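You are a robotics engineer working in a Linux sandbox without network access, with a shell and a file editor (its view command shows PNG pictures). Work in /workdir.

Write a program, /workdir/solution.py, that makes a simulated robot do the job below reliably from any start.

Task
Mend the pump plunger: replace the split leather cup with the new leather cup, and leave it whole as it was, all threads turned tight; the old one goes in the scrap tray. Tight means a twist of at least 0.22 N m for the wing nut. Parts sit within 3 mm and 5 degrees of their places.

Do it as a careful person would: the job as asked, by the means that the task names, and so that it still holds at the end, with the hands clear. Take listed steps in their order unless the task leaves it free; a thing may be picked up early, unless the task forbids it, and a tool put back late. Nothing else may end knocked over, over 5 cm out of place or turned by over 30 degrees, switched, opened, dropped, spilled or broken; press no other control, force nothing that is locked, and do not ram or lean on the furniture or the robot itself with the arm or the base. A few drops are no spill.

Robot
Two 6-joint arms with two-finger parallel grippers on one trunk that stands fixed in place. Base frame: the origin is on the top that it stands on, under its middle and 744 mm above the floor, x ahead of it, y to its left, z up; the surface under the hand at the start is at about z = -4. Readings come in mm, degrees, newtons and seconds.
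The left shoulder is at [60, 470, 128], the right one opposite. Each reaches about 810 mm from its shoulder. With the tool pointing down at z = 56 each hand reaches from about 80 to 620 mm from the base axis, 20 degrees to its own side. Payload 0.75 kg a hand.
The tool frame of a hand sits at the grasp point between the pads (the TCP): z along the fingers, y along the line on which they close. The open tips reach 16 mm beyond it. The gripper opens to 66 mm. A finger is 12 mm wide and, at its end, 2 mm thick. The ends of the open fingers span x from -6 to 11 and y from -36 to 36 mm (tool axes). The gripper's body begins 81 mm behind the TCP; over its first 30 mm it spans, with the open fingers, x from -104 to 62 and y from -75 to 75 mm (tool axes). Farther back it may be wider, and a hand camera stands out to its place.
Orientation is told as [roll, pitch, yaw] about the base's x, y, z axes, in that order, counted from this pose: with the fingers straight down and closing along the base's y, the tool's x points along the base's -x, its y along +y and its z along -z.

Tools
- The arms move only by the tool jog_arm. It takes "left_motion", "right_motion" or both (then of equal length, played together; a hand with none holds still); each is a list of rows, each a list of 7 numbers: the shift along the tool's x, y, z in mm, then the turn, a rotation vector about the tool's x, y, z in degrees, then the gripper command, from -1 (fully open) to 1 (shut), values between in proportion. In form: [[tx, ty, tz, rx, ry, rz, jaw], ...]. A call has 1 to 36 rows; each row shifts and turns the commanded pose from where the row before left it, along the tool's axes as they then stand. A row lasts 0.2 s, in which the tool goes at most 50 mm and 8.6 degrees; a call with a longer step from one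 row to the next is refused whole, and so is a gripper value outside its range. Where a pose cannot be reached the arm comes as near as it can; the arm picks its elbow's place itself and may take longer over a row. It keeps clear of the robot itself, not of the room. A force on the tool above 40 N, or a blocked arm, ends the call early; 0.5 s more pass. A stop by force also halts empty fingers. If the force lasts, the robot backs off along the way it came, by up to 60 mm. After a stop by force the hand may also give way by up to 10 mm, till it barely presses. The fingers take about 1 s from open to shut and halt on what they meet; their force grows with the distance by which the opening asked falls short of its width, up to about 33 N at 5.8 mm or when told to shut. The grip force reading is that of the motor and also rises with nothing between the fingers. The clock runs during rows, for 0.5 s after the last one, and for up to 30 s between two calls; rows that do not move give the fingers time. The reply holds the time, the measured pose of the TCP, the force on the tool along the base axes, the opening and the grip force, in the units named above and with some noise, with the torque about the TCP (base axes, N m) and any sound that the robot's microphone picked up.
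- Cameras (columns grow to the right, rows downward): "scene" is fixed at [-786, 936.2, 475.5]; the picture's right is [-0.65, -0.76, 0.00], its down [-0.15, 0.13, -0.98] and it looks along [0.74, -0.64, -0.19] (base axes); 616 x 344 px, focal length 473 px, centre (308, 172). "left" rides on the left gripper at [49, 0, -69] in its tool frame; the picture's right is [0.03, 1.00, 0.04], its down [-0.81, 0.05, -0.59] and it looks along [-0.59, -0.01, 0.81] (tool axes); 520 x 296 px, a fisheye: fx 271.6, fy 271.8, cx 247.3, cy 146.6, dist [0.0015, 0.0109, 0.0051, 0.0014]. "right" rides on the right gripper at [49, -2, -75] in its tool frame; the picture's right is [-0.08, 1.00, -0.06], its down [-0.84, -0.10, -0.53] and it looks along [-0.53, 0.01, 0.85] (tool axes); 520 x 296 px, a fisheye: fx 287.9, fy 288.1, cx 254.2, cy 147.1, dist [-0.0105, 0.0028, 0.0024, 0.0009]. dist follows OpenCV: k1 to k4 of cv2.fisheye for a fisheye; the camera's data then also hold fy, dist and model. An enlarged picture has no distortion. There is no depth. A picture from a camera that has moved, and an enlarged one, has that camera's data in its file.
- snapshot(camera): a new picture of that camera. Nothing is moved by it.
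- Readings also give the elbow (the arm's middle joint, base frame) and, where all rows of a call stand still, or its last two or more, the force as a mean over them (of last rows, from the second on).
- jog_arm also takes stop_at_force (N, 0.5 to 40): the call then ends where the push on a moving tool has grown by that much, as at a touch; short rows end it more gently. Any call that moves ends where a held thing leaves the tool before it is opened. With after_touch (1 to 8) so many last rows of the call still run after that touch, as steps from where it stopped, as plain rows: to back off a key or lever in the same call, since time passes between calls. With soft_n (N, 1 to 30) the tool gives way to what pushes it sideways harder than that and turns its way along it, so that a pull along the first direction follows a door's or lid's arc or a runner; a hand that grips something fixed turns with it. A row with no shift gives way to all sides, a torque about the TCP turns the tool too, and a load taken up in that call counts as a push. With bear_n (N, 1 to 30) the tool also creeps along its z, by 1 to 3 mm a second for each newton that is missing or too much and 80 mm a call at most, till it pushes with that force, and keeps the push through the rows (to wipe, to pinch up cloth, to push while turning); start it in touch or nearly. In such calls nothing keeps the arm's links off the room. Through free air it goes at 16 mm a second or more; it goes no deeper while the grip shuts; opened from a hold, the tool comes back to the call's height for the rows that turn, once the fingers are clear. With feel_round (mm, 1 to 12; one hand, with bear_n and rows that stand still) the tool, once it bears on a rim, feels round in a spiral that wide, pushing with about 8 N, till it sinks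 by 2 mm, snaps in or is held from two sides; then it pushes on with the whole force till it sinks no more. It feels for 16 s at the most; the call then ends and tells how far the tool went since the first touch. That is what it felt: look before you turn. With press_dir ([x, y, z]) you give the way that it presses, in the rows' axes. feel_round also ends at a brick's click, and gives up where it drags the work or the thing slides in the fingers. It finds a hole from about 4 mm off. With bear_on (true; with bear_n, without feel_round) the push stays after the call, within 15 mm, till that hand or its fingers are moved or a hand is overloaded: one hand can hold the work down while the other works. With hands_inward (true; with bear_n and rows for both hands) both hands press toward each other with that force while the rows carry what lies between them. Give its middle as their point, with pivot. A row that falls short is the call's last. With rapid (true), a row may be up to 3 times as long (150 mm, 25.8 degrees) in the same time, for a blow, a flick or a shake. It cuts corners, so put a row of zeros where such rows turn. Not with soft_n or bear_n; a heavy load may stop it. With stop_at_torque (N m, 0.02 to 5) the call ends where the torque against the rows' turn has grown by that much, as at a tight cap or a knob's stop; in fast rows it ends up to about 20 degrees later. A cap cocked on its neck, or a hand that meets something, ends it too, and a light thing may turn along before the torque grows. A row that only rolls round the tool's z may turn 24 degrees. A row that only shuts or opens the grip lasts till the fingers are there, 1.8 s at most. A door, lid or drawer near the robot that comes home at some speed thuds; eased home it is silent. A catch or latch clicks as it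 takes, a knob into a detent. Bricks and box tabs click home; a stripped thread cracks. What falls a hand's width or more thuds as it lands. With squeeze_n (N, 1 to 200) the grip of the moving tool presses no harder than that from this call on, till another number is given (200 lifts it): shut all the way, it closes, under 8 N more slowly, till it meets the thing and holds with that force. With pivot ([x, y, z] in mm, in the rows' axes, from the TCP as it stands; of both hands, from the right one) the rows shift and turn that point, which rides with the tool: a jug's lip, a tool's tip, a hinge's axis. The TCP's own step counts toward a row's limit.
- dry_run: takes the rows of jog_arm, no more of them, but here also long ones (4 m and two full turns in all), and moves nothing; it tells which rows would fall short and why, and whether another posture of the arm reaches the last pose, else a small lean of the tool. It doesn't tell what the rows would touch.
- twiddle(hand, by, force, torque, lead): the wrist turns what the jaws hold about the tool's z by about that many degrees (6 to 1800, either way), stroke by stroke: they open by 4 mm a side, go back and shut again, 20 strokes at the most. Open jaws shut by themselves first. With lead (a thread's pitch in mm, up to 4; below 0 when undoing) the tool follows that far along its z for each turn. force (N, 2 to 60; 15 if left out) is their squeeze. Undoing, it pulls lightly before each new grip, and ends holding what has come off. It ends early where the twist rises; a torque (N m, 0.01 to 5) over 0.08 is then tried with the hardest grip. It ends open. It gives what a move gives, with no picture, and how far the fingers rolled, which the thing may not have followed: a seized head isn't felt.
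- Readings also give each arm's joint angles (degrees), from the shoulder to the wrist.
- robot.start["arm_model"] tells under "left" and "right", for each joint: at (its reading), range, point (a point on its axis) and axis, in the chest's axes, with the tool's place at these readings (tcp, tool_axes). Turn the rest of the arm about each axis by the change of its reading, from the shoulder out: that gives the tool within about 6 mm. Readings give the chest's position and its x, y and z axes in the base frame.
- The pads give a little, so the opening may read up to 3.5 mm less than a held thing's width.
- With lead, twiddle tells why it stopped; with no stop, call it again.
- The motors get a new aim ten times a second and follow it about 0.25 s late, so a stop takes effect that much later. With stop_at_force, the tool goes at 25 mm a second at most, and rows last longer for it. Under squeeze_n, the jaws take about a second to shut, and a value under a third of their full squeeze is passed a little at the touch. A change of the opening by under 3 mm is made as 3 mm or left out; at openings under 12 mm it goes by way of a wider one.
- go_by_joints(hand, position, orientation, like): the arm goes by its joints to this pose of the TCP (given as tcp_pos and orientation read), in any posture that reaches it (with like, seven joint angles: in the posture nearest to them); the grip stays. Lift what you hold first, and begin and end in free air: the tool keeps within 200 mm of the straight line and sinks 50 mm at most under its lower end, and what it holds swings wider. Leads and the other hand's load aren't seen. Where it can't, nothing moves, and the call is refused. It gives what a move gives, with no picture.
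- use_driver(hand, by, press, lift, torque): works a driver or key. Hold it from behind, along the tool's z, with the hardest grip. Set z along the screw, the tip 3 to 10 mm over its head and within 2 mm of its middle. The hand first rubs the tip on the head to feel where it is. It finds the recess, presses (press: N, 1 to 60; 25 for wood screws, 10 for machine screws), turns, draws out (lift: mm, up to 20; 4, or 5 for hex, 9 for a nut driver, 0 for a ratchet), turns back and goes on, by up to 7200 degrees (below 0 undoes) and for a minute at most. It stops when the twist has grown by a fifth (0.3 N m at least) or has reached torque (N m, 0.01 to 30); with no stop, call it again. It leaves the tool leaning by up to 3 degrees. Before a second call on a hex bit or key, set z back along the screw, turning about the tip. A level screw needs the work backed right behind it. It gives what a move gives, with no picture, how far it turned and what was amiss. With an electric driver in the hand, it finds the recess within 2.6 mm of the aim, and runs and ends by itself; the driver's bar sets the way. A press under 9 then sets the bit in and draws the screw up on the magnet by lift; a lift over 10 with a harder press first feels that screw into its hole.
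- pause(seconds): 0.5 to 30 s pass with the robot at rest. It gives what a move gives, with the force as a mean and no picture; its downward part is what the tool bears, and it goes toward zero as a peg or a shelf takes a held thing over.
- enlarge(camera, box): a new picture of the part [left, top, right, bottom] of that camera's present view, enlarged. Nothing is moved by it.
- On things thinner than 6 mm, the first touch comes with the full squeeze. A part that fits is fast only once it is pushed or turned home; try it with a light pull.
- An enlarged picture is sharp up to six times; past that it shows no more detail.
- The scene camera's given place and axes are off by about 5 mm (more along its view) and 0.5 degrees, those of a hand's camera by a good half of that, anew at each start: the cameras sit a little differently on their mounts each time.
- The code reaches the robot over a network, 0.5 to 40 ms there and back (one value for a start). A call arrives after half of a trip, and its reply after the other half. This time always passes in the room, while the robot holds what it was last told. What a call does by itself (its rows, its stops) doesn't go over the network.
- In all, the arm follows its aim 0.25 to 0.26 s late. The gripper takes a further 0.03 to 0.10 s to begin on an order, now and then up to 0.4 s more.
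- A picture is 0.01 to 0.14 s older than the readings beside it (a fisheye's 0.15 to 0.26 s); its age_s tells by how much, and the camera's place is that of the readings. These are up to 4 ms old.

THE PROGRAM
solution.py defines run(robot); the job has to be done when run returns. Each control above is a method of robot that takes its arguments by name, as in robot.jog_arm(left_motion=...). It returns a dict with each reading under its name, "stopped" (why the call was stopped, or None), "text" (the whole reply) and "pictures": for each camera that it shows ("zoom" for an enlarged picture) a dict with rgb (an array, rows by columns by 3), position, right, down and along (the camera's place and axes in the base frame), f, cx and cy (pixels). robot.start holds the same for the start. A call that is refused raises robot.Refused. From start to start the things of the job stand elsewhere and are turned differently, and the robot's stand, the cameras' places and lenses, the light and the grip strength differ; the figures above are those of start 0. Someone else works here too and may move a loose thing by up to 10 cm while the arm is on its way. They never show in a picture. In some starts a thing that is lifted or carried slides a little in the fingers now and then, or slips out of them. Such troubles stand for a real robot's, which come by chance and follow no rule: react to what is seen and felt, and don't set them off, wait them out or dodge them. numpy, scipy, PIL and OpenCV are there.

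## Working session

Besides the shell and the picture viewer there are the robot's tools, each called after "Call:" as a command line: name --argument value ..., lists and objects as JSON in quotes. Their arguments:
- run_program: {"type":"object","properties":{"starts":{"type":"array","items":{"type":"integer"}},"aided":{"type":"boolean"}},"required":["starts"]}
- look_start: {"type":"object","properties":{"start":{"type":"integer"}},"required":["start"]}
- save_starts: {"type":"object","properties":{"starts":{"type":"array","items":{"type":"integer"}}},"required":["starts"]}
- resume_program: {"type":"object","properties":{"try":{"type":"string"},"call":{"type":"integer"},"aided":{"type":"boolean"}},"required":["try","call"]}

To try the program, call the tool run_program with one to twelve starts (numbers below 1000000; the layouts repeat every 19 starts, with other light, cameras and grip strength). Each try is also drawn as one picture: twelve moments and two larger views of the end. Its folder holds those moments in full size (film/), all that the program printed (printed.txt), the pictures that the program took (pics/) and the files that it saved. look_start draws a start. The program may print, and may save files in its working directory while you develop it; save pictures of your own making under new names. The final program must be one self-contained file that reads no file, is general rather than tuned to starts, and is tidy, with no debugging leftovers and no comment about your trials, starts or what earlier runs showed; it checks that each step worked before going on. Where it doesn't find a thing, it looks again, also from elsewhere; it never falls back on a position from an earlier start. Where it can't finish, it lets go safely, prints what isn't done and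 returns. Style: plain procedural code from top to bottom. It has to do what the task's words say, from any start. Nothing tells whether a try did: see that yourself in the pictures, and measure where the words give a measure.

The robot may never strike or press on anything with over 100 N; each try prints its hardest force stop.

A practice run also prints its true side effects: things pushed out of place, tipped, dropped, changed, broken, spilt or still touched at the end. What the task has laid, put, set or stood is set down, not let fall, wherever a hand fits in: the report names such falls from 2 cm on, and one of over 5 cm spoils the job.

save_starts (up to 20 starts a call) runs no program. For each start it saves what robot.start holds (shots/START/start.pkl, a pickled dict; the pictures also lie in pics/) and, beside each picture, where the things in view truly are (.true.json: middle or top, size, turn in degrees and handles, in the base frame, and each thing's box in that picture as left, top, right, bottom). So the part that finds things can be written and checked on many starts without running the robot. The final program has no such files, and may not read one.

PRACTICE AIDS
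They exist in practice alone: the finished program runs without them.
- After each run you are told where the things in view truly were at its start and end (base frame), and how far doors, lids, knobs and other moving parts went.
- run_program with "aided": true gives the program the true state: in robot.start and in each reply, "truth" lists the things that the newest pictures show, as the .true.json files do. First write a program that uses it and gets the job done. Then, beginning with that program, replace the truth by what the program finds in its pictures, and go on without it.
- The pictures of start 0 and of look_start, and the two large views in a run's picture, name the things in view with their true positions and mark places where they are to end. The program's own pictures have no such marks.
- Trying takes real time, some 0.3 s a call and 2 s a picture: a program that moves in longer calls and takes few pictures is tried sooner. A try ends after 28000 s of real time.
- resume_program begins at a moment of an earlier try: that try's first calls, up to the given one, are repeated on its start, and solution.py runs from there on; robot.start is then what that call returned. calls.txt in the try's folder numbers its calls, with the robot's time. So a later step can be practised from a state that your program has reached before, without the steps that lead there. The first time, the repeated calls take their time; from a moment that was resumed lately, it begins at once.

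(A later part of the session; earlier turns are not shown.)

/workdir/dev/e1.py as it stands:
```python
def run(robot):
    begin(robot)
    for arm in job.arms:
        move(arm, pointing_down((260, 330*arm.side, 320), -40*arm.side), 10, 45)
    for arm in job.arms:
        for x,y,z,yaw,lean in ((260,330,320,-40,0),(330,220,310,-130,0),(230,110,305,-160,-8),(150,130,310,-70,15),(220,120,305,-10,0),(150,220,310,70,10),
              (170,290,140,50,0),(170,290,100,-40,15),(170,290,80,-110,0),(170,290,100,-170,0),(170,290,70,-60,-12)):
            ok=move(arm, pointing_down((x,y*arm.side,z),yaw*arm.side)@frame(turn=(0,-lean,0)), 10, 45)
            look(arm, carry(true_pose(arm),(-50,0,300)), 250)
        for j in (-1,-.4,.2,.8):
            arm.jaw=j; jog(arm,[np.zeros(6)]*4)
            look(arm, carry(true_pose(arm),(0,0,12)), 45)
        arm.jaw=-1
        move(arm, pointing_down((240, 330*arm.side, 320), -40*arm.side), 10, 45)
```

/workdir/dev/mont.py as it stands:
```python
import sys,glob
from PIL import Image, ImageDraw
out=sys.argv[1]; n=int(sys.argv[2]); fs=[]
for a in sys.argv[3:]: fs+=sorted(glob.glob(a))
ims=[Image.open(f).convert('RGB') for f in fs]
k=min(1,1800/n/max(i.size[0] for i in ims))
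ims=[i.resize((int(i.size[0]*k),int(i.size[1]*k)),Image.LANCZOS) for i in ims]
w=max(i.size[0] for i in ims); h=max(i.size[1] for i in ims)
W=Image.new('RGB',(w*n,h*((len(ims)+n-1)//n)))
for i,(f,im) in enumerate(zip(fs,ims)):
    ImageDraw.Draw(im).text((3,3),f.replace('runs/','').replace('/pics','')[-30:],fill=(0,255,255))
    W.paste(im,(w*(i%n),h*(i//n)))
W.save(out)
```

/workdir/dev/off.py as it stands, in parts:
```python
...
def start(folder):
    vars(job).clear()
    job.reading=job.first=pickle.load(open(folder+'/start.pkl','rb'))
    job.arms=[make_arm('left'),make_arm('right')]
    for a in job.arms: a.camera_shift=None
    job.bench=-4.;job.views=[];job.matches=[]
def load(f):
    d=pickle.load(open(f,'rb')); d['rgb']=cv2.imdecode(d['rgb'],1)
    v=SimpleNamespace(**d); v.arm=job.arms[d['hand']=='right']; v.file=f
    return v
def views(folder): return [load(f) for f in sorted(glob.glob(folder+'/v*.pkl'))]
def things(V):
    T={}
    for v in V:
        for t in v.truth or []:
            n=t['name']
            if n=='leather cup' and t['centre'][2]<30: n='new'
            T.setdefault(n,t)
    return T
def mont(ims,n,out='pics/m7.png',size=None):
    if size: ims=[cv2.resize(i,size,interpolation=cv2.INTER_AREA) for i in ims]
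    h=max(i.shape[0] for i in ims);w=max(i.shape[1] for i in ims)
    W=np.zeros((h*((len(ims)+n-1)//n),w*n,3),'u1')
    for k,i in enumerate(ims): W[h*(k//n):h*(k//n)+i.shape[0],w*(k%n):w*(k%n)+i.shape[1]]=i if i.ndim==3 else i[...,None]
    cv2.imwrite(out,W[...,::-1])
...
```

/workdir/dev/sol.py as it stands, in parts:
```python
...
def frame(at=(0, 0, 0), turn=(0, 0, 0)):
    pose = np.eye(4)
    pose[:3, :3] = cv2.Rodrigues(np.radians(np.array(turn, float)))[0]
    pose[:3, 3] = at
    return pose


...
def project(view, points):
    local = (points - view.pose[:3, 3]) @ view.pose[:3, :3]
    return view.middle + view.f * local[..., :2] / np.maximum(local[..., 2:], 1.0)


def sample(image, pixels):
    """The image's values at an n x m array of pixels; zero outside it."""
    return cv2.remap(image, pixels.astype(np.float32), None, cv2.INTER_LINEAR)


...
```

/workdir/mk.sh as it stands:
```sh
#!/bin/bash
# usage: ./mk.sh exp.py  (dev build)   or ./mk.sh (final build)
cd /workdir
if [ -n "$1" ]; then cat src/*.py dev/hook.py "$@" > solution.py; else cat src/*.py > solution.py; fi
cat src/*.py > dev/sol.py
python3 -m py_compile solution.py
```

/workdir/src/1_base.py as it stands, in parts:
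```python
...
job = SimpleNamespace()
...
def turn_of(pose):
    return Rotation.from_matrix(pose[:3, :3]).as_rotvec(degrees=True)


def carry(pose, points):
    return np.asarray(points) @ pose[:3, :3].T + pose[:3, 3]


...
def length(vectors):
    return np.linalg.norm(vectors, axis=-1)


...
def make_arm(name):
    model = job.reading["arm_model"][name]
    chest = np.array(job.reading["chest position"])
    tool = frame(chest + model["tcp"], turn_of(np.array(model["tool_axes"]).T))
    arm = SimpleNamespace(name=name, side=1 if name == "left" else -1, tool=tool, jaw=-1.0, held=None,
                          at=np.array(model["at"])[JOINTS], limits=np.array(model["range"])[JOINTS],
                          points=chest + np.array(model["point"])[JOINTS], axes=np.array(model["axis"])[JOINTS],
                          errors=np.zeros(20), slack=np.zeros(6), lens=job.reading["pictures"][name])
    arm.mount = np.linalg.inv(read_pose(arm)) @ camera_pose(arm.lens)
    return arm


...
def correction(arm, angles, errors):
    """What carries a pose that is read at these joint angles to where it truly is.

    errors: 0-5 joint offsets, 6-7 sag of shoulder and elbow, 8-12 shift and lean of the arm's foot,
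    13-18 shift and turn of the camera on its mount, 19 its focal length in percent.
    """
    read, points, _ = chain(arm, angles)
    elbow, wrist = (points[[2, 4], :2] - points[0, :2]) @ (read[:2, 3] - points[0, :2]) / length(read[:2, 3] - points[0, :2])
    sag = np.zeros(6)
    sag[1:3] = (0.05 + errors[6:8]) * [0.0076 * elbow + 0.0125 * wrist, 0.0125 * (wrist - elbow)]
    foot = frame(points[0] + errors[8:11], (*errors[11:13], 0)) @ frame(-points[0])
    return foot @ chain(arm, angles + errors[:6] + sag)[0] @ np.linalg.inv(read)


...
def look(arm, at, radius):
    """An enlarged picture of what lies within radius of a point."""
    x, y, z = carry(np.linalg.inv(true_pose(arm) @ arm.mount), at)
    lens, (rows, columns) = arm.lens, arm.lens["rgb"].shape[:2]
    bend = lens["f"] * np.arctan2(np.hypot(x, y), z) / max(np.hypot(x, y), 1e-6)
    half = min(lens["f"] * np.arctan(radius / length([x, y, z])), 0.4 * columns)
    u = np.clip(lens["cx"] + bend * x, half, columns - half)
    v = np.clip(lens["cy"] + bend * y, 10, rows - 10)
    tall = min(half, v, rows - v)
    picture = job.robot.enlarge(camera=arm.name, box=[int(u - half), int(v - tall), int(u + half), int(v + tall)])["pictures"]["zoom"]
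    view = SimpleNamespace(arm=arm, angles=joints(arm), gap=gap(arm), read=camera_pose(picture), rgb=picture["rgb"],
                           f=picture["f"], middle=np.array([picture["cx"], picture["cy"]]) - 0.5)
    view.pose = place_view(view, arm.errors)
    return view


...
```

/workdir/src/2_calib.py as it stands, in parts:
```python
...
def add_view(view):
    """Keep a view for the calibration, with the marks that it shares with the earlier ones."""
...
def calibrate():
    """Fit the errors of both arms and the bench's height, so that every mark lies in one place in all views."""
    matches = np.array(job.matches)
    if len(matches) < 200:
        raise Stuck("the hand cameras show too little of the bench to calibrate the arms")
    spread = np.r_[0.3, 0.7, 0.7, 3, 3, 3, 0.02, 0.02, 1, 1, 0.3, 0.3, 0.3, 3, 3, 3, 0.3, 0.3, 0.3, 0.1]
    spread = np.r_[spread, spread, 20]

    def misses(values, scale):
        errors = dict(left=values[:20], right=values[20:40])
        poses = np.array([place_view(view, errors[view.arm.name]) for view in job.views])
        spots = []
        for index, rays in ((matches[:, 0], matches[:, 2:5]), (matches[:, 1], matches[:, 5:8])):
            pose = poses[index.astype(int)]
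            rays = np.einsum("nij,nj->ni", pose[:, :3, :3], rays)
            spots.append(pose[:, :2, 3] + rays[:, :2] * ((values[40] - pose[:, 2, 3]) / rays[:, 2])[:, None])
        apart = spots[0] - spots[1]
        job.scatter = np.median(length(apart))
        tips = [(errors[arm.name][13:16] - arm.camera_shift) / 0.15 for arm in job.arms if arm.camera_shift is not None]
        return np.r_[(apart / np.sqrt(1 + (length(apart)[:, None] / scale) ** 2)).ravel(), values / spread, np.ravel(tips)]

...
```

View /workdir/pics/m7.png

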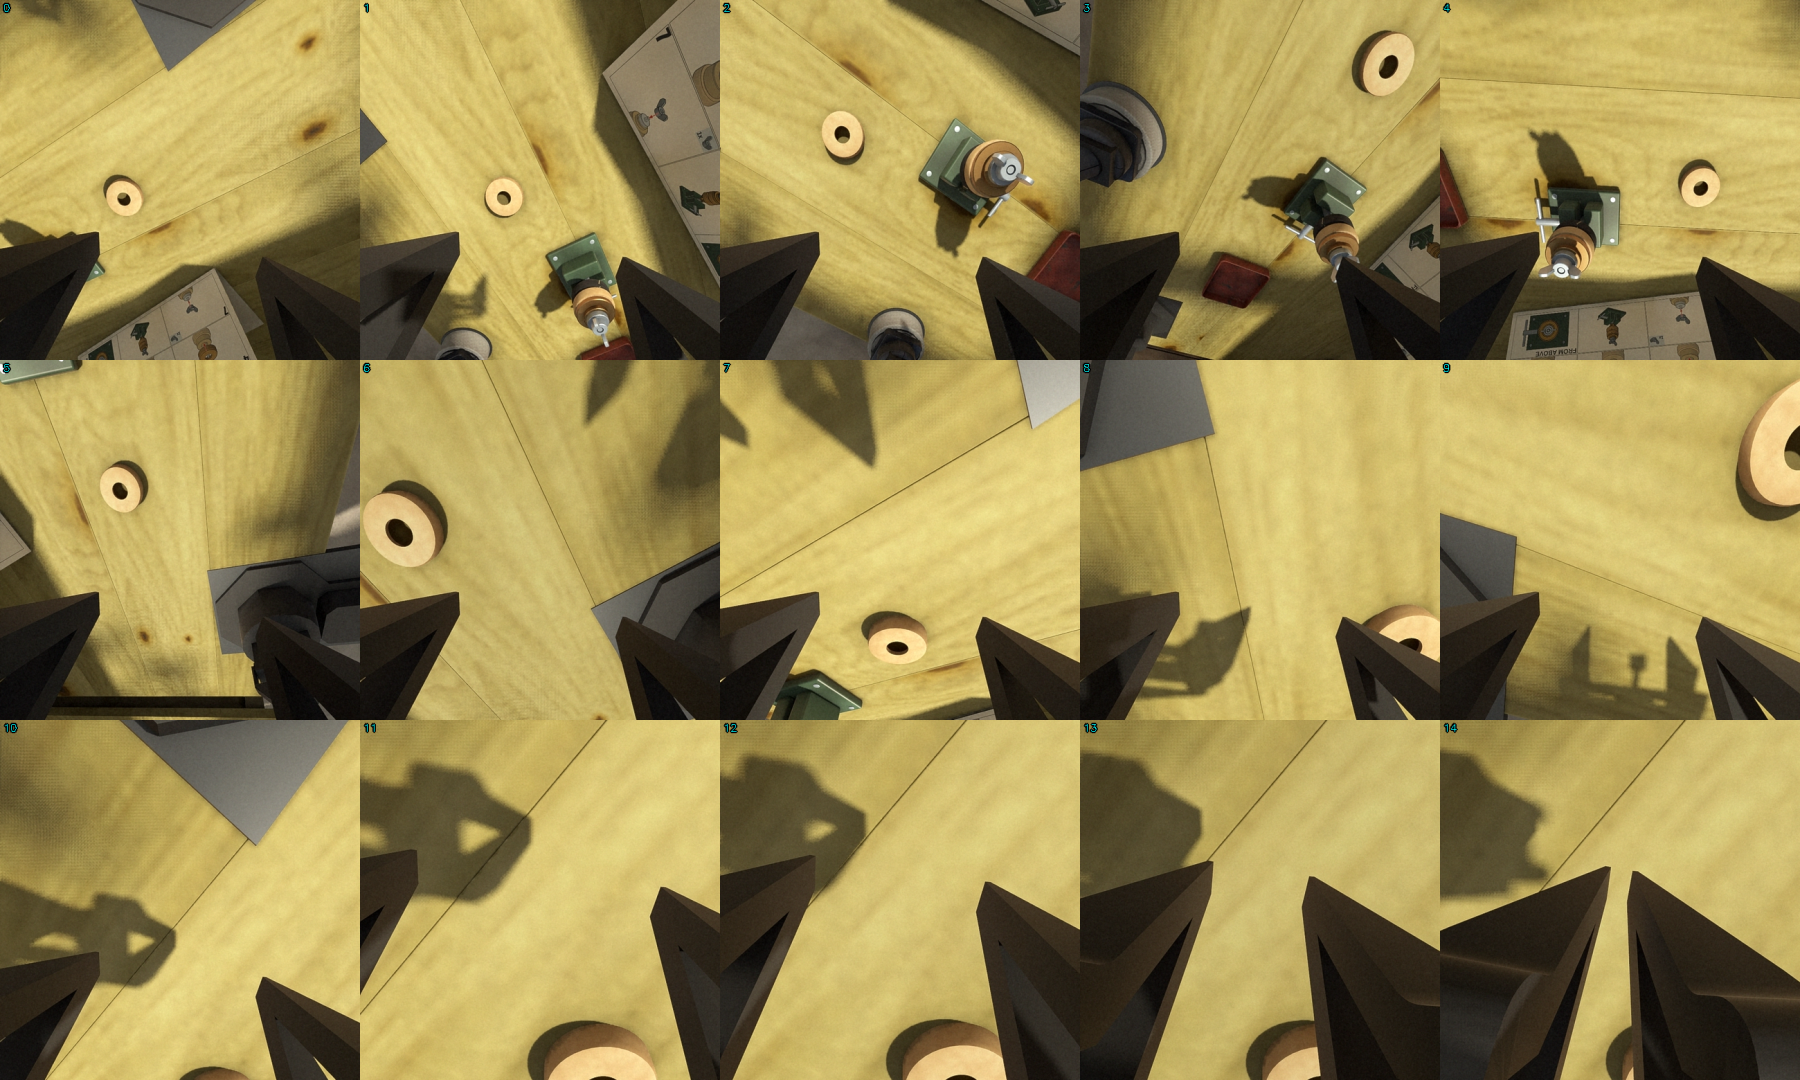

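```bash
cd /workdir && python3 - <<'E'
import re
s=open('src/1_base.py').read()
s=s.replace("errors=np.zeros(20), slack","errors=np.zeros(19), camera_shift=None, slack")
s=s.replace("13-18 shift and turn of the camera on its mount, 19 its focal length in percent.","13-18 shift and turn of the camera on its mount.")
open('src/1_base.py','w').write(s)
s=open('src/2_calib.py').read()
s=s.replace("spread = np.r_[0.3, 0.7, 0.7, 3, 3, 3, 0.02, 0.02, 1, 1, 0.3, 0.3, 0.3, 3, 3, 3, 0.3, 0.3, 0.3, 0.1]","spread = np.r_[0.8, 0.8, 0.8, 3, 3, 3, 0.02, 0.02, 0.5, 0.5, 0.3, 0.3, 0.3, 3, 3, 3, 0.3, 0.3, 0.3]")
s=s.replace("values[:20]","values[:19]").replace("values[20:40]","values[19:38]").replace("values[40]","values[38]")
open('src/2_calib.py','w').write(s)
E
./mk.sh dev/e1.py
cat > dev/t3.py <<'E'
from off import *
out={}
for f in sorted(glob.glob('runs/010_*'))[int(sys.argv[1])::2]:
    start(f); V=views(f); T=things(V); t=time.time()
    for v in V[:11]+V[15:26]: add_view(v)
    t1=time.time()
    try: calibrate()
    except Stuck as e: print(e)
    m=np.array(job.matches); cnt=np.bincount(m[:,:2].astype(int).ravel())
    print(f,len(job.matches),'%.1f %.1f'%(t1-t,time.time()-t1),'scatter %.2f'%job.scatter,'bench %.1f'%job.bench,T['new']['foot_top_z'][0],cnt)
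    for a in job.arms: print('   ',a.errors)
    pickle.dump(([a.errors for a in job.arms],job.bench),open(f+'/cal.pkl','wb'))
E
export OMP_NUM_THREADS=1; (python3 dev/t3.py 0 > /tmp/a0 & python3 dev/t3.py 1 > /tmp/a1; wait); cat /tmp/a0 /tmp/a1
```

```text
runs/010_start23 1201 6.9 4.5 scatter 0.82 bench -3.1 -1.0 [ 49 235 252 227 182  36   0  12  12   0   0 108 304 338 327 258  62]
    [ 0.4  -0.02  0.71 -1.41 -1.14 -0.86 -0.03  0.01 -0.   -0.53  0.04 -0.09 -0.29  1.5   2.07  1.36 -0.17 -0.01  0.05]
    [ 0.31  0.07  0.34 -0.53 -1.43  0.07 -0.02  0.01  0.    0.53 -0.04 -0.08  0.1  -2.56  0.43  0.79 -0.28 -0.1  -0.04]
runs/010_start27 5155 8.1 3.5 scatter 0.52 bench -4.9 -5.0 [485 622 683 744 601 449 436 288 248 235 216 564 663 639 704 692 449 523 260 249 358 202]
    [ 1.5  -0.05  0.09 -2.68 -0.89  2.45 -0.04 -0.   -0.05 -1.96 -0.01  0.23 -0.13 -2.49  3.31  2.87  0.18  0.17  0.11]
    [-0.6  -0.23 -0.15 -0.31  2.65  0.15 -0.04 -0.    0.05  1.96  0.01 -0.06  0.23 -0.24  0.    0.26 -0.08  0.11  0.05]
runs/010_start32 3747 7.0 3.7 scatter 0.66 bench -2.7 -4.0 [286 385 290 518 437 322 327 219 205 173 182 424 507 503 456 492 400 445 231 212 268 212]
    [-0.69 -0.78  0.05  0.8   1.7   0.28 -0.01 -0.01  0.02 -0.03  0.22  0.15  0.44 -0.4   2.33 -4.18 -0.14  0.18  0.13]
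    [ 0.01 -0.53 -0.98  0.81  1.74  1.64 -0.04 -0.03 -0.02  0.03 -0.22 -0.26  1.01 -0.31  0.42  1.09  0.15 -0.22 -0.01]
runs/010_start34 3456 6.6 3.8 scatter 0.67 bench -2.3 -4.0 [317 617 559 677 558 330 235 104  78  97  50 389 585 522 584 533 350 104  47  65  54  57]
    [-0.07 -0.08 -0.05  1.77 -1.69 -0.2  -0.05 -0.01 -0.    0.03  0.26 -0.05 -0.04 -0.65 -0.03  0.32  0.2   0.05 -0.  ]
    [-0.2  -0.15 -0.34 -0.62  0.85 -2.08 -0.04 -0.01  0.   -0.03 -0.26 -0.04  0.3   2.31 -3.53 -3.82  0.03  0.1   0.04]
runs/010_start36 2808 6.4 3.6 scatter 0.55 bench -1.9 -3.0 [286 518 455 603 450 348 310 255 178 193 177 176 283 355 434 336 130  62  33   0  19  15]
    [-0.17 -0.22  0.02  1.24 -1.33 -0.77 -0.02 -0.03 -0.01  0.12 -0.03 -0.01  0.08 -4.09  3.1   2.15 -0.05  0.16  0.07]
    [-0.67 -0.12 -0.17  1.15 -0.03  4.25  0.    0.    0.01 -0.12  0.03  0.01  0.03 -3.03 -5.23  0.1  -0.27 -0.18 -0.03]
runs/010_start26 3092 7.0 3.4 scatter 0.66 bench -1.6 -2.0 [387 442 563 496 530 369 174  72  72  64  41 358 492 516 514 479 267  82  79  59  75  53]
    [ 0.14  0.21 -0.46  0.41 -0.52 -2.71 -0.01  0.01 -0.02 -0.26  0.15  0.08 -0.43 -2.47  1.    2.05  0.4  -0.15 -0.08]
    [-0.75  0.17 -0.22  1.63  0.13  0.16 -0.03 -0.    0.02  0.26 -0.15  0.02 -0.4   1.37 -1.65 -0.04  0.21  0.04  0.1 ]
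runs/010_start31 4173 6.8 3.4 scatter 0.54 bench -5.0 -4.0 [479 685 609 676 569 438 436 264 239 279 221 402 455 583 570 563 402 214  83  42  95  42]
    [ 1.31  0.06 -0.12 -3.78 -2.24 -1.09 -0.04 -0.05 -0.02 -1.1   0.08  0.34  0.05 -5.3   2.23  0.81 -0.35 -0.08 -0.03]
    [ 0.3   0.44 -0.62 -1.43 -1.12  0.96 -0.06 -0.    0.02  1.1  -0.07 -0.08  0.01 -4.35 -0.5   3.78  0.02  0.12  0.08]
runs/010_start33 3288 7.8 3.1 scatter 0.53 bench -4.8 -5.0 [320 473 562 614 521 333  32   0   0   0   0 394 563 528 620 505 317 361 159 107  80  87]
    [-0.13 -0.03 -0.01  0.72  0.02  0.16 -0.04  0.    0.01 -0.63 -0.11 -0.06 -0.06 -1.82 -1.75 -1.95  0.06 -0.14 -0.05]
    [ 0.38 -0.1   0.04 -1.55  0.4   1.44 -0.04 -0.01 -0.01  0.63  0.11 -0.28 -0.2  -2.37  1.02  3.4   0.04 -0.21 -0.22]
runs/010_start35 2247 5.9 4.1 scatter 0.63 bench -3.8 -5.0 [153 304 272 376 296 101   0   0   0   0   0 294 511 497 466 447 288 176  82  72  84  75]
    [-0.6  -0.94 -0.29  3.5  -0.08  0.97  0.01 -0.    0.01  0.31 -0.06 -0.3   0.83  0.37 -0.45 -1.38  0.02  0.43  0.32]
    [-0.27 -0.14 -0.29 -0.35  1.89  1.28 -0.04 -0.   -0.01 -0.31  0.06 -0.43 -0.03 -2.01  0.73  0.15 -0.16 -0.12 -0.08]
runs/010_start37 4886 7.0 3.0 scatter 0.57 bench -0.4 -1.0 [459 691 699 727 650 482 428 265 180 238 177 456 625 622 769 553 522 436 213 146 248 186]
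    [-0.21  0.48  0.91  0.17 -0.44  1.2  -0.03 -0.02  0.01  0.36  0.6  -0.04 -1.08  1.52  2.51 -3.06 -0.22  0.07 -0.04]
    [ 0.02 -0.2  -0.78  1.42  0.01  1.2  -0.01  0.01 -0.01 -0.36 -0.6   0.01  0.2  -2.81 -3.    0.56  0.09 -0.15  0.02]
```

```bash
cd /workdir && cat > dev/t2.py <<'E'
from off import *
ims=[];R=[]
np.set_printoptions(precision=3)
for f in sorted(glob.glob('runs/010_*')):
    start(f); V=views(f); E,b=pickle.load(open(f+'/cal.pkl','rb'))
    for a,e,vs in zip(job.arms,E,(V[11:15],V[26:30])):
        cam=a.mount@frame(e[13:16]@a.mount[:3,:3],e[16:19]); out=[];G=[]
        for v in vs[:3]:
            v.pose=cam
            Y,X=np.meshgrid(np.arange(-.6,.6005,.001),np.arange(-.3,-.9,-.001))
            im=sample(v.rgb,project(v,cam[:3,3]+100*np.stack([X,Y,X*0+1],-1)))
            gr=im.mean(2); row=[]
            try:
              for sd in(-1,1):
                h=gr[:,600:] if sd>0 else gr[:,600::-1]
                j0=int(v.gap/2/88*1000)
                m=(h<65)&(h>0); m[:,:max(j0-40,0)]=0;m[:,j0+50:]=0
                m=cv2.morphologyEx(m.astype('u1'),cv2.MORPH_OPEN,np.ones((7,7)))
                n,lab,st,_=cv2.connectedComponentsWithStats(m); m=lab==1+np.argmax(st[1:,4]); i0=np.flatnonzero(m.any(1))[0]
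                def edge(v,k):
                    d=-np.diff(v[k-8:k+9]); d=np.clip(d-d.max()*.3,0,None); return k-8+.5+(d*np.arange(16)).sum()/d.sum()
                l1=np.polyfit(range(i0+20,i0+80),[edge(h[i],np.argmax(m[i])) for i in range(i0+20,i0+80)],1)
                l2=np.polyfit(range(i0+135,i0+200),[edge(h[i],np.argmax(m[i])) for i in range(i0+135,i0+200)],1)
                jj=int(np.polyval(l1,i0)); top=np.mean([edge(h[:,j],i0) for j in range(jj+6,jj+14)])
                ib=(l2[1]-l1[1])/(l1[0]-l2[0])
                row+=[np.polyval(l1,top+50)/1000,-.3-top/1000,-.3-ib/1000,l1[0],l2[0]]
            except Exception as ex: continue
            if len(ims)<3: ims.append(im)
            out.append(row);G.append(v.gap)
        if len(G)<3: print(f,a.name,'fail'); continue
        out=np.array(out);G=np.array(G); cp=cam[:3,3]
        k=np.polyfit(out[:,0]+out[:,5],G,1); dz=66/(out[0,0]+out[0,5])
        r=[k[0]+cp[2],-k[1],dz+cp[2],out[:,[1,6]].mean()*dz+cp[0],out[:,[2,7]].mean()*dz+cp[0],(out[:,5]-out[:,0]).mean()/2*dz+cp[1],np.degrees((out[0,1]-out[0,6])*dz/66),*out[0,3:5]]
        print(f,a.name,G,np.array(r)); R.append(r)
print('z(fit) extra z(66) xtop xlow ymid roll');print(np.median(R,0),np.std(R,0))
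mont(ims,1)
E
python3 dev/t2.py 2>&1 | tail -30
```

```text
/workdir/dev/t2.py:21: RuntimeWarning: invalid value encountered in scalar divide
  d=-np.diff(v[k-8:k+9]); d=np.clip(d-d.max()*.3,0,None); return k-8+.5+(d*np.arange(16)).sum()/d.sum()
runs/010_start23 left fail
runs/010_start23 right fail
runs/010_start26 left fail
runs/010_start26 right fail
runs/010_start27 left fail
runs/010_start27 right fail
runs/010_start31 left fail
runs/010_start31 right fail
runs/010_start32 left fail
runs/010_start32 right fail
runs/010_start33 left [66. 46. 26.] [15.84  -0.238 16.169  8.616 -1.419  0.111  0.431 -0.007  0.515]
runs/010_start33 right fail
runs/010_start34 left fail
runs/010_start34 right [66. 46. 26.] [14.578 -0.299 15.007  8.897 -1.213  0.269 -0.158  0.002  0.492]
runs/010_start35 left fail
runs/010_start35 right fail
runs/010_start36 left fail
runs/010_start36 right fail
runs/010_start37 left fail
runs/010_start37 right fail
z(fit) extra z(66) xtop xlow ymid roll
[15.209 -0.268 15.588  8.757 -1.316  0.19   0.137 -0.003  0.503] [0.631 0.03  0.581 0.14  0.103 0.079 0.294 0.004 0.012]
```

View /workdir/pics/m7.png

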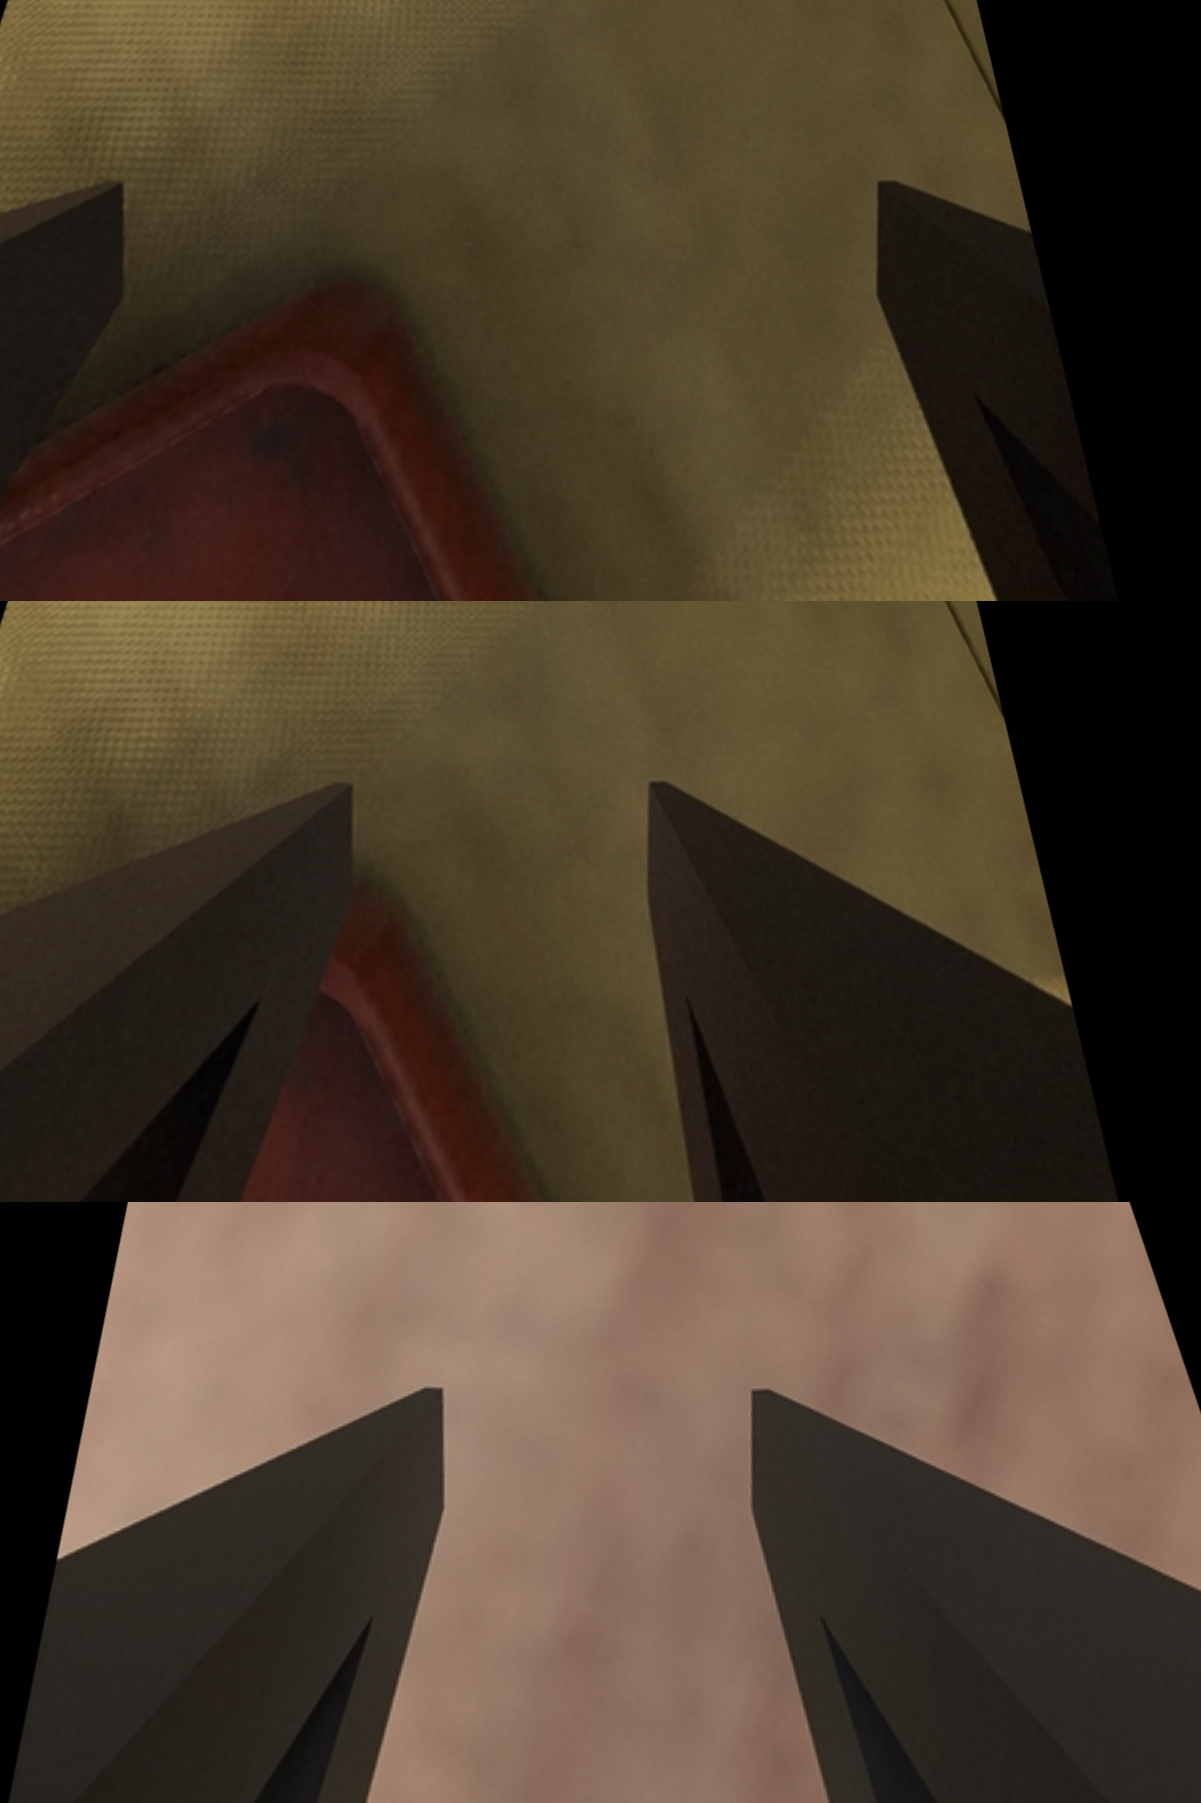

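```bash
cd /workdir
ls runs/008_start10/pics | grep png | head -40; ls runs/007_start1/pics | grep png | wc -l; ls runs/006_start1/pics | grep png | wc -l; python3 dev/mont.py pics/m7.png 4 'runs/007_start1/pics/*zoom.png'
```

```text
000_left.png
000_right.png
000_scene.png
47
14
```

View /workdir/pics/m7.png

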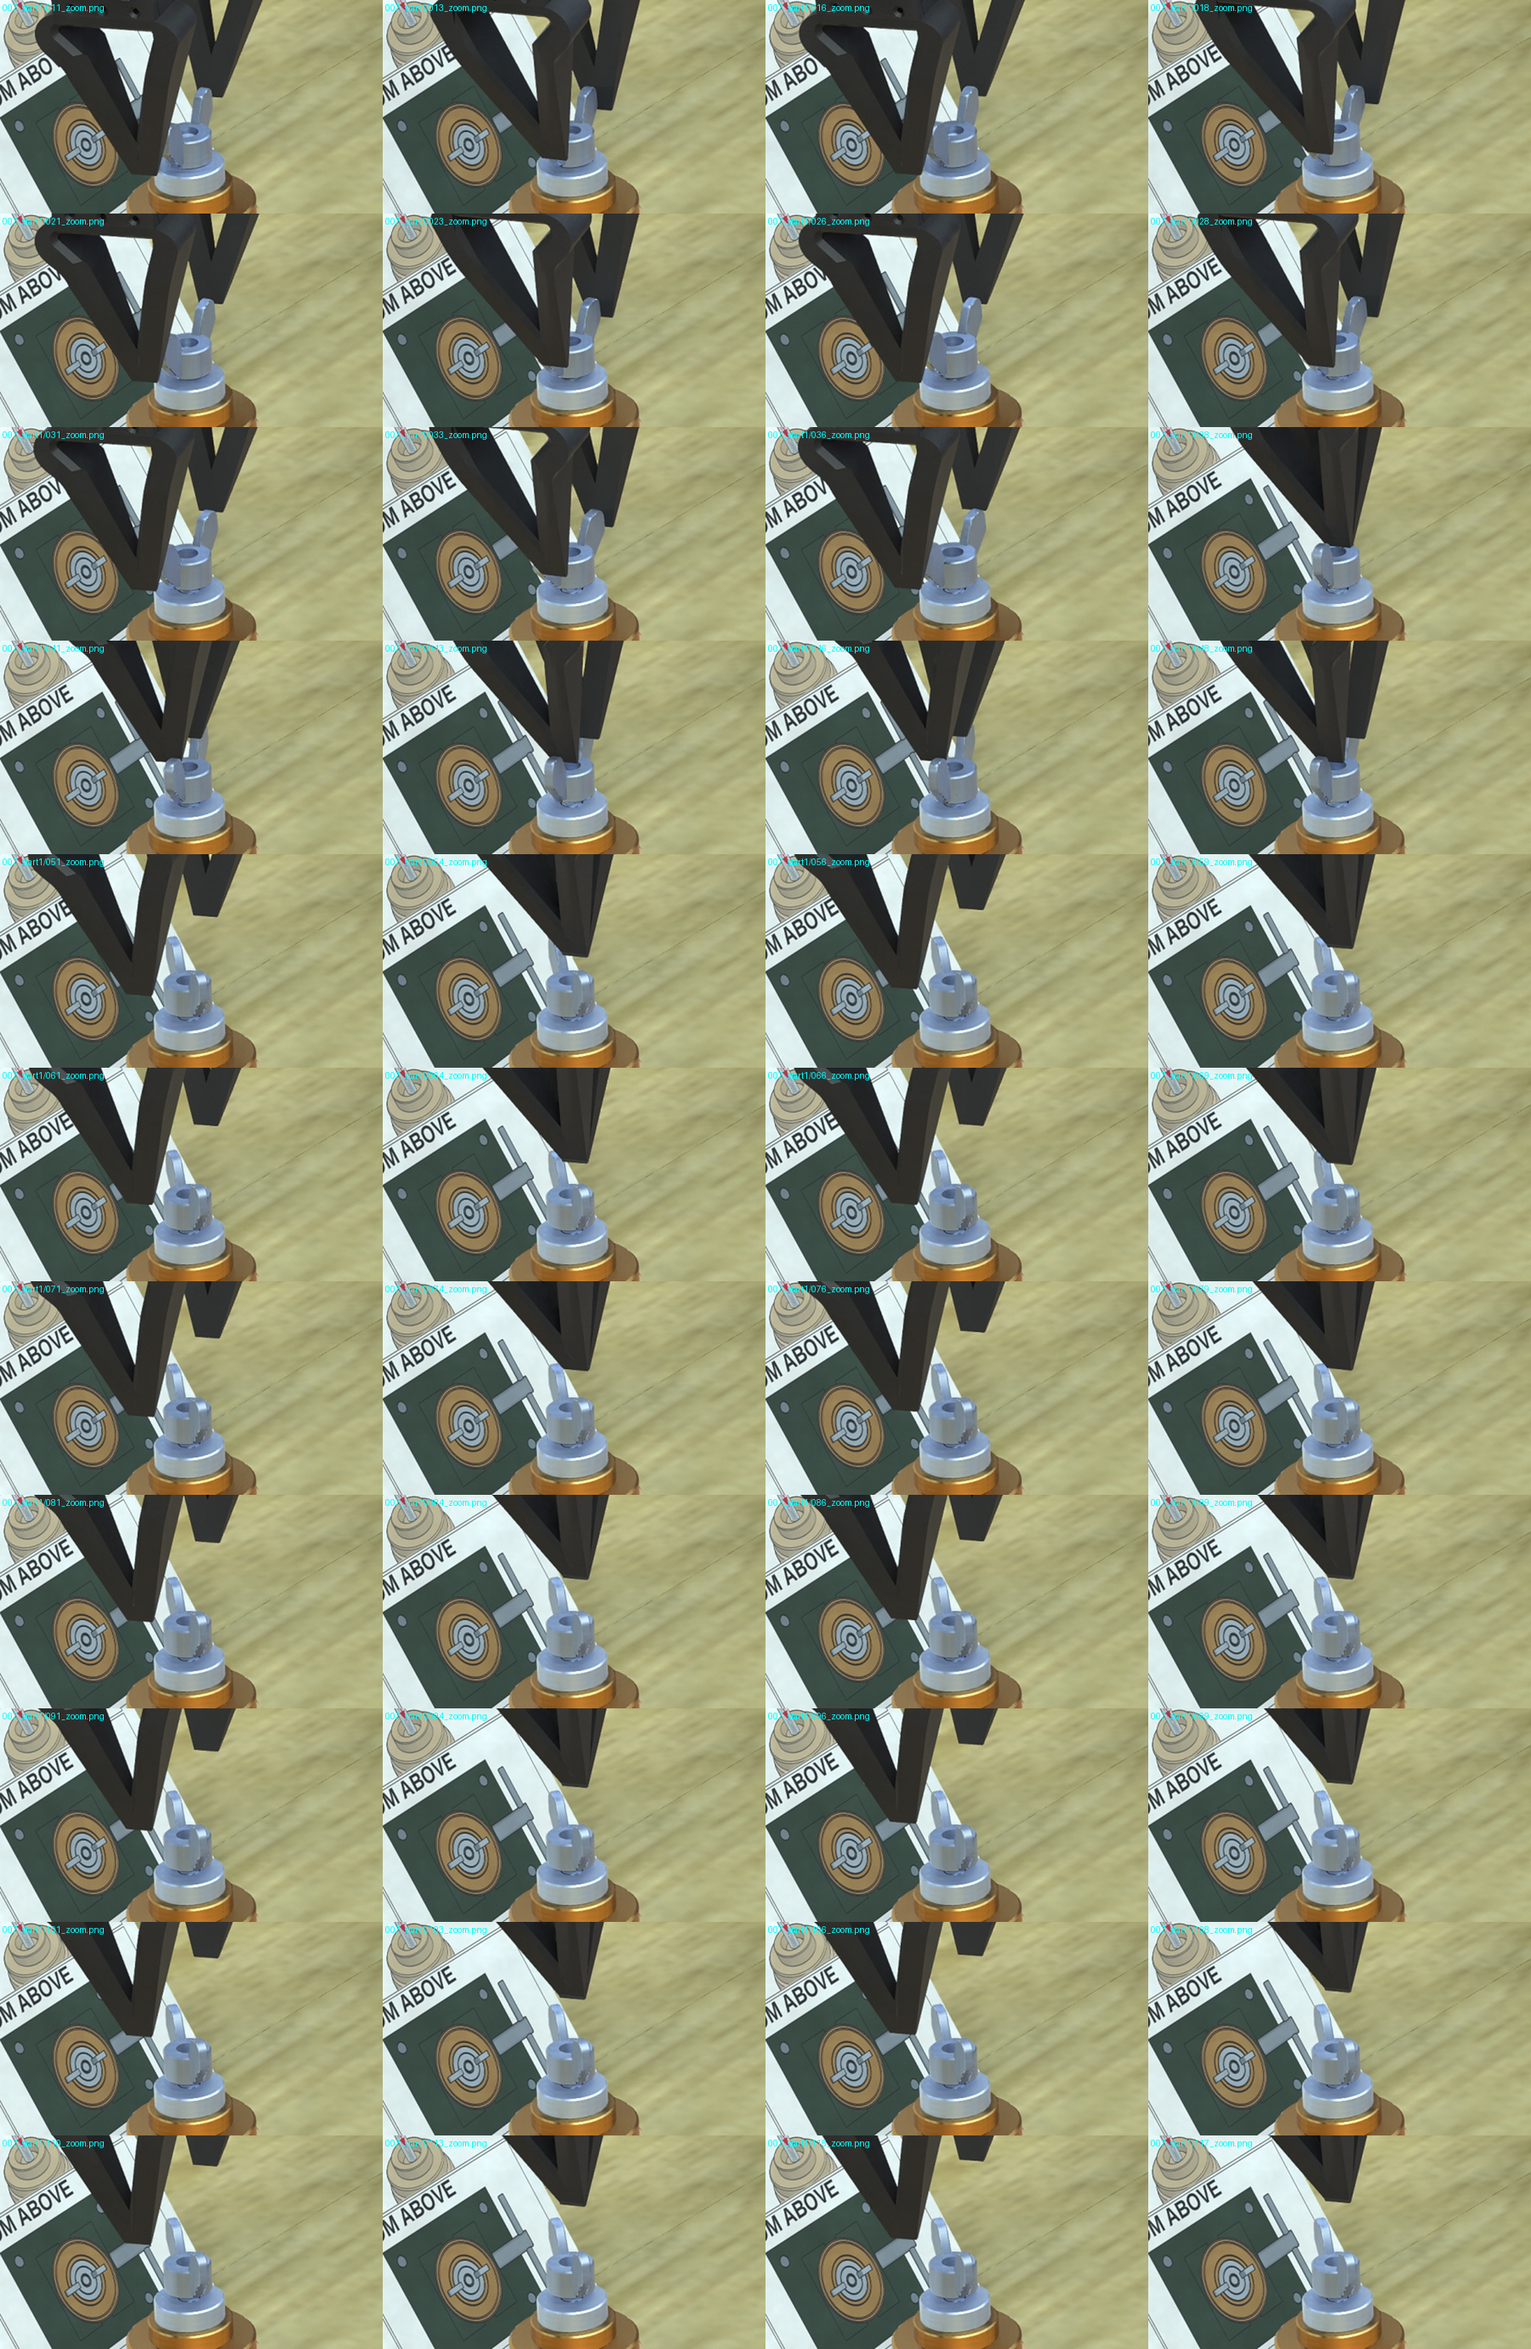

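```bash
cd /workdir && git init -q 2>/dev/null; mv src/2_calib.py src/3_calib.py; cat > src/2_edges.py <<'E'

# ---------------------------------------------------------------- laying outlines on pictures

def edge_field(view, blur):
    """For each pixel, how clear an edge is there (0 to 1) times the cosine and sine of twice its direction."""
    if blur not in view.fields:
        image = cv2.GaussianBlur(np.sqrt(view.rgb + np.float32(8)), (0, 0), blur)
        across, down = (cv2.Sobel(image, -1, *order, scale=blur / 8) for order in ((1, 0), (0, 1)))
        field = np.dstack([(across ** 2 - down ** 2).sum(2), (2 * across * down).sum(2)])
        strength = np.sqrt(length(field))[..., None] + 1e-6
        view.fields[blur] = field / (strength * (strength + 0.5))
    return view.fields[blur]


def trace(corners, spacing=1.0):
    """Short strokes (n x 2 x 3) along the lines from corner to corner."""
    corners, strokes = np.array(corners, float), []
    for start, end in zip(corners, corners[1:]):
        count = max(1, round(length(end - start) / spacing))
        shares = (np.arange(count)[:, None] + [0.5, 0.6]) / count
        strokes.append(start + shares[..., None] * (end - start))
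    return np.concatenate(strokes)


def agreement(view, strokes, blur, shifts=np.zeros((1, 1, 3))):
    """How well each stroke lies on an edge of the view, for each of the shifts."""
    ends = project(view, strokes)
    twice = 2 * np.arctan2(*(ends[:, 1] - ends[:, 0]).T[::-1])
    found = sample(edge_field(view, blur), project(view, strokes[:, 0] + shifts))
    return -found[..., 0] * np.cos(twice) - found[..., 1] * np.sin(twice)


def fit(views, outline, pose, reach):
    """The pose near the given one at which outline(view, pose) lies best on the views' edges, and how well.

    reach tells how far to search along and about each of the pose's own axes.
    """
    reach = np.r_[reach, np.zeros(6 - len(reach))]
    ways = np.diag(reach)[reach > 0]
    place, step = np.zeros(len(ways)), None
    while step is None or step > 0.2:
        now = pose @ frame(*(place @ ways).reshape(2, 3))
        if step is None or step > 1.5:
            outlines = [outline(view, now) for view in views]
        seen = [(view, carry(now, strokes), (ways[:, None, :3] + np.cross(np.radians(ways[:, None, 3:]), strokes[:, 0])) @ now[:3, :3].T)
                for view, strokes in zip(views, outlines) if len(strokes)]
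        count = sum(map(len, outlines))
        if count < 12:
            return now, 0.0
        crossing = []
        for view, strokes, rates in seen:
            start, end = project(view, strokes[:, 0]), project(view, strokes[:, 1])
            normal = (end - start)[:, ::-1] * [1, -1] / (length(end - start)[:, None] + 1e-9)
            crossing.append(100 * ((project(view, strokes[:, 0] + rates / 100) - start) * normal).sum(2))
        axes, pixels, _ = np.linalg.svd(np.hstack(crossing) / np.sqrt(count), full_matrices=False)
        if step is None:
            step = max(2.0, 2 ** np.ceil(np.log2(np.prod(2 * np.maximum(pixels, 2)) / 6000) / len(ways)))
            spans = np.floor(pixels / step)
        else:
            step, spans = step / 2, np.full(len(ways), 2)
        grid = np.stack(np.meshgrid(*[np.arange(-span, span + 1) for span in spans]), -1).reshape(-1, len(ways))
        tries = (grid * step / (pixels + 1e-6)) @ axes.T
        tries = tries[(length(place + tries) <= 1) & (length(grid / np.maximum(spans, 1)) < 1.2)]
        scores = sum(agreement(view, strokes, max(1.0, 0.75 * step), np.tensordot(tries, rates, 1)).sum(1) for view, strokes, rates in seen)
        place = place + tries[scores.argmax()]
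    return pose @ frame(*(place @ ways).reshape(2, 3)), scores.max() / count

E
python3 - <<'E'
s=open('/workdir/src/1_base.py').read()
s=s.replace('''f=picture["f"], middle''','''fields={}, f=picture["f"], middle''')
open('/workdir/src/1_base.py','w').write(s)
s=open('/workdir/dev/off.py').read()
s=s.replace("v.file=f","v.file=f; v.fields={}")
open('/workdir/dev/off.py','w').write(s)
E
./mk.sh dev/e1.py
cat > dev/t2.py <<'E'
from off import *
def fo(P):
    def o(view,pose):
        out=[]
        for s in(-1,1):
            c=np.array([(-1.3+P[0]+25*P[1],25*P[2],-9),(-1.3+P[0],0,16),(8.7,0,16),(8.7,P[3],16),(8.7+20*P[4],P[3]+20*P[5],-4)])
            out.append(trace((c+[0,view.gap/2+P[6],0])*[1,s,1],.7))
        return np.concatenate(out)
    return o
D=[]
for f in sorted(glob.glob('runs/010_*')):
    start(f); V=views(f); E,b=pickle.load(open(f+'/cal.pkl','rb'))
    for a,e,vs in zip(job.arms,E,(V[11:14],V[26:29])):
        for v in vs: v.pose=a.mount
        D.append((f,a,e,vs))
P=np.array([0,-.093,.057,1.4,.222,.407,-.1]); np.set_printoptions(precision=3)
R=[fit(d[3],fo(P),np.eye(4),[12,12,12]) for d in D]
for it in range(3):
    R=[fit(d[3],fo(P),r[0],[1,1,1,0,0,1]) for d,r in zip(D,R)]
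    sc=lambda P: np.mean([agreement(v,carry(r[0],fo(P)(v,0)),1.).mean() for d,r in zip(D,R) for v in d[3]])
    from scipy.optimize import minimize
    w=np.array([.2,.01,.01,.2,.01,.01,.1])
    o=minimize(lambda x:-sc(P+x*w),np.zeros(7),method='Powell',options=dict(maxfev=250)); P=P+o.x*w; print(P,o.fun)
for d,r in zip(D,R):
    f,a,e,vs=d
    cam=a.mount@frame(e[13:16]@a.mount[:3,:3],e[16:19])
    t=cam@np.linalg.inv(a.mount)@r[0]
    t0=time.time();r1=fit(vs[1:2],fo(P),np.eye(4),[12,12,12,0,0,1.5]);t0=time.time()-t0
    print(f,a.name,'%.2f'%r[1],carry(t,(0,0,16)),turn_of(t)[2].round(2),r1[0][:3,3]-r[0][:3,3],round(t0,2))
E
python3 dev/t2.py 2>&1 | tail -30
```

```text
[-0.873 -0.245  0.066  1.441  0.219  0.394  0.182] -0.7578092340106478
[-0.298 -0.283  0.073  1.463  0.219  0.392  0.121] -0.7785321291571726
[-0.26  -0.289  0.076  1.511  0.22   0.388  0.117] -0.7797408202909131
runs/010_start23 left 0.79 [ 0.724  0.552 16.706] -0.22 [ 0.184  0.028 -0.4  ] 0.02
runs/010_start23 right 0.61 [-0.12  -0.268 14.773] -0.07 [ 0.095  0.031 -0.175] 0.02
runs/010_start26 left 0.80 [-0.402  0.026 17.108] 0.17 [ 0.043  0.022 -0.108] 0.02
runs/010_start26 right 0.82 [-0.273 -0.053 16.49 ] -0.39 [ 0.011 -0.022 -0.089] 0.02
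runs/010_start27 left 0.79 [-0.053 -0.051 16.416] -0.02 [ 0.012  0.005 -0.112] 0.02
runs/010_start27 right 0.70 [-0.482  0.018 16.657] -0.1 [ 0.059  0.003 -0.156] 0.02
runs/010_start31 left 0.81 [-0.288 -0.155 16.534] 0.18 [-0.1   -0.013  0.213] 0.02
runs/010_start31 right 0.79 [-0.123  0.216 17.394] -0.27 [-0.072 -0.007  0.189] 0.02
runs/010_start32 left 0.75 [-0.719 -0.045 16.16 ] 0.15 [-0.02  -0.022  0.106] 0.02
runs/010_start32 right 0.67 [-0.566  0.308 15.432] 0.32 [-0.003  0.005 -0.033] 0.02
runs/010_start33 left 0.80 [-0.333  0.092 16.741] 0.44 [-0.01   0.014  0.026] 0.02
runs/010_start33 right 0.80 [-0.303  0.047 16.366] 0.07 [ 0.005 -0.006  0.026] 0.02
runs/010_start34 left 0.81 [-0.73  -0.167 16.329] -0.05 [-0.006  0.027  0.049] 0.02
runs/010_start34 right 0.81 [-0.051  0.254 15.546] -0.3 [-0.008  0.017  0.015] 0.02
runs/010_start35 left 0.82 [-0.04  -0.206 16.692] 0.08 [ 0.04   0.001 -0.113] 0.02
runs/010_start35 right 0.79 [-0.372  0.365 16.389] 0.09 [ 0.013 -0.018  0.005] 0.02
runs/010_start36 left 0.83 [-0.33  -0.134 15.751] -0.22 [ 0.073  0.002 -0.148] 0.02
runs/010_start36 right 0.79 [-0.364 -0.063 14.775] 0.18 [ 0.081 -0.007 -0.237] 0.02
runs/010_start37 left 0.81 [-0.643 -0.069 16.122] 0.27 [-0.002  0.015  0.027] 0.02
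runs/010_start37 right 0.80 [-0.328  0.101 16.816] 0.1 [-0.01  -0.018  0.027] 0.01
```

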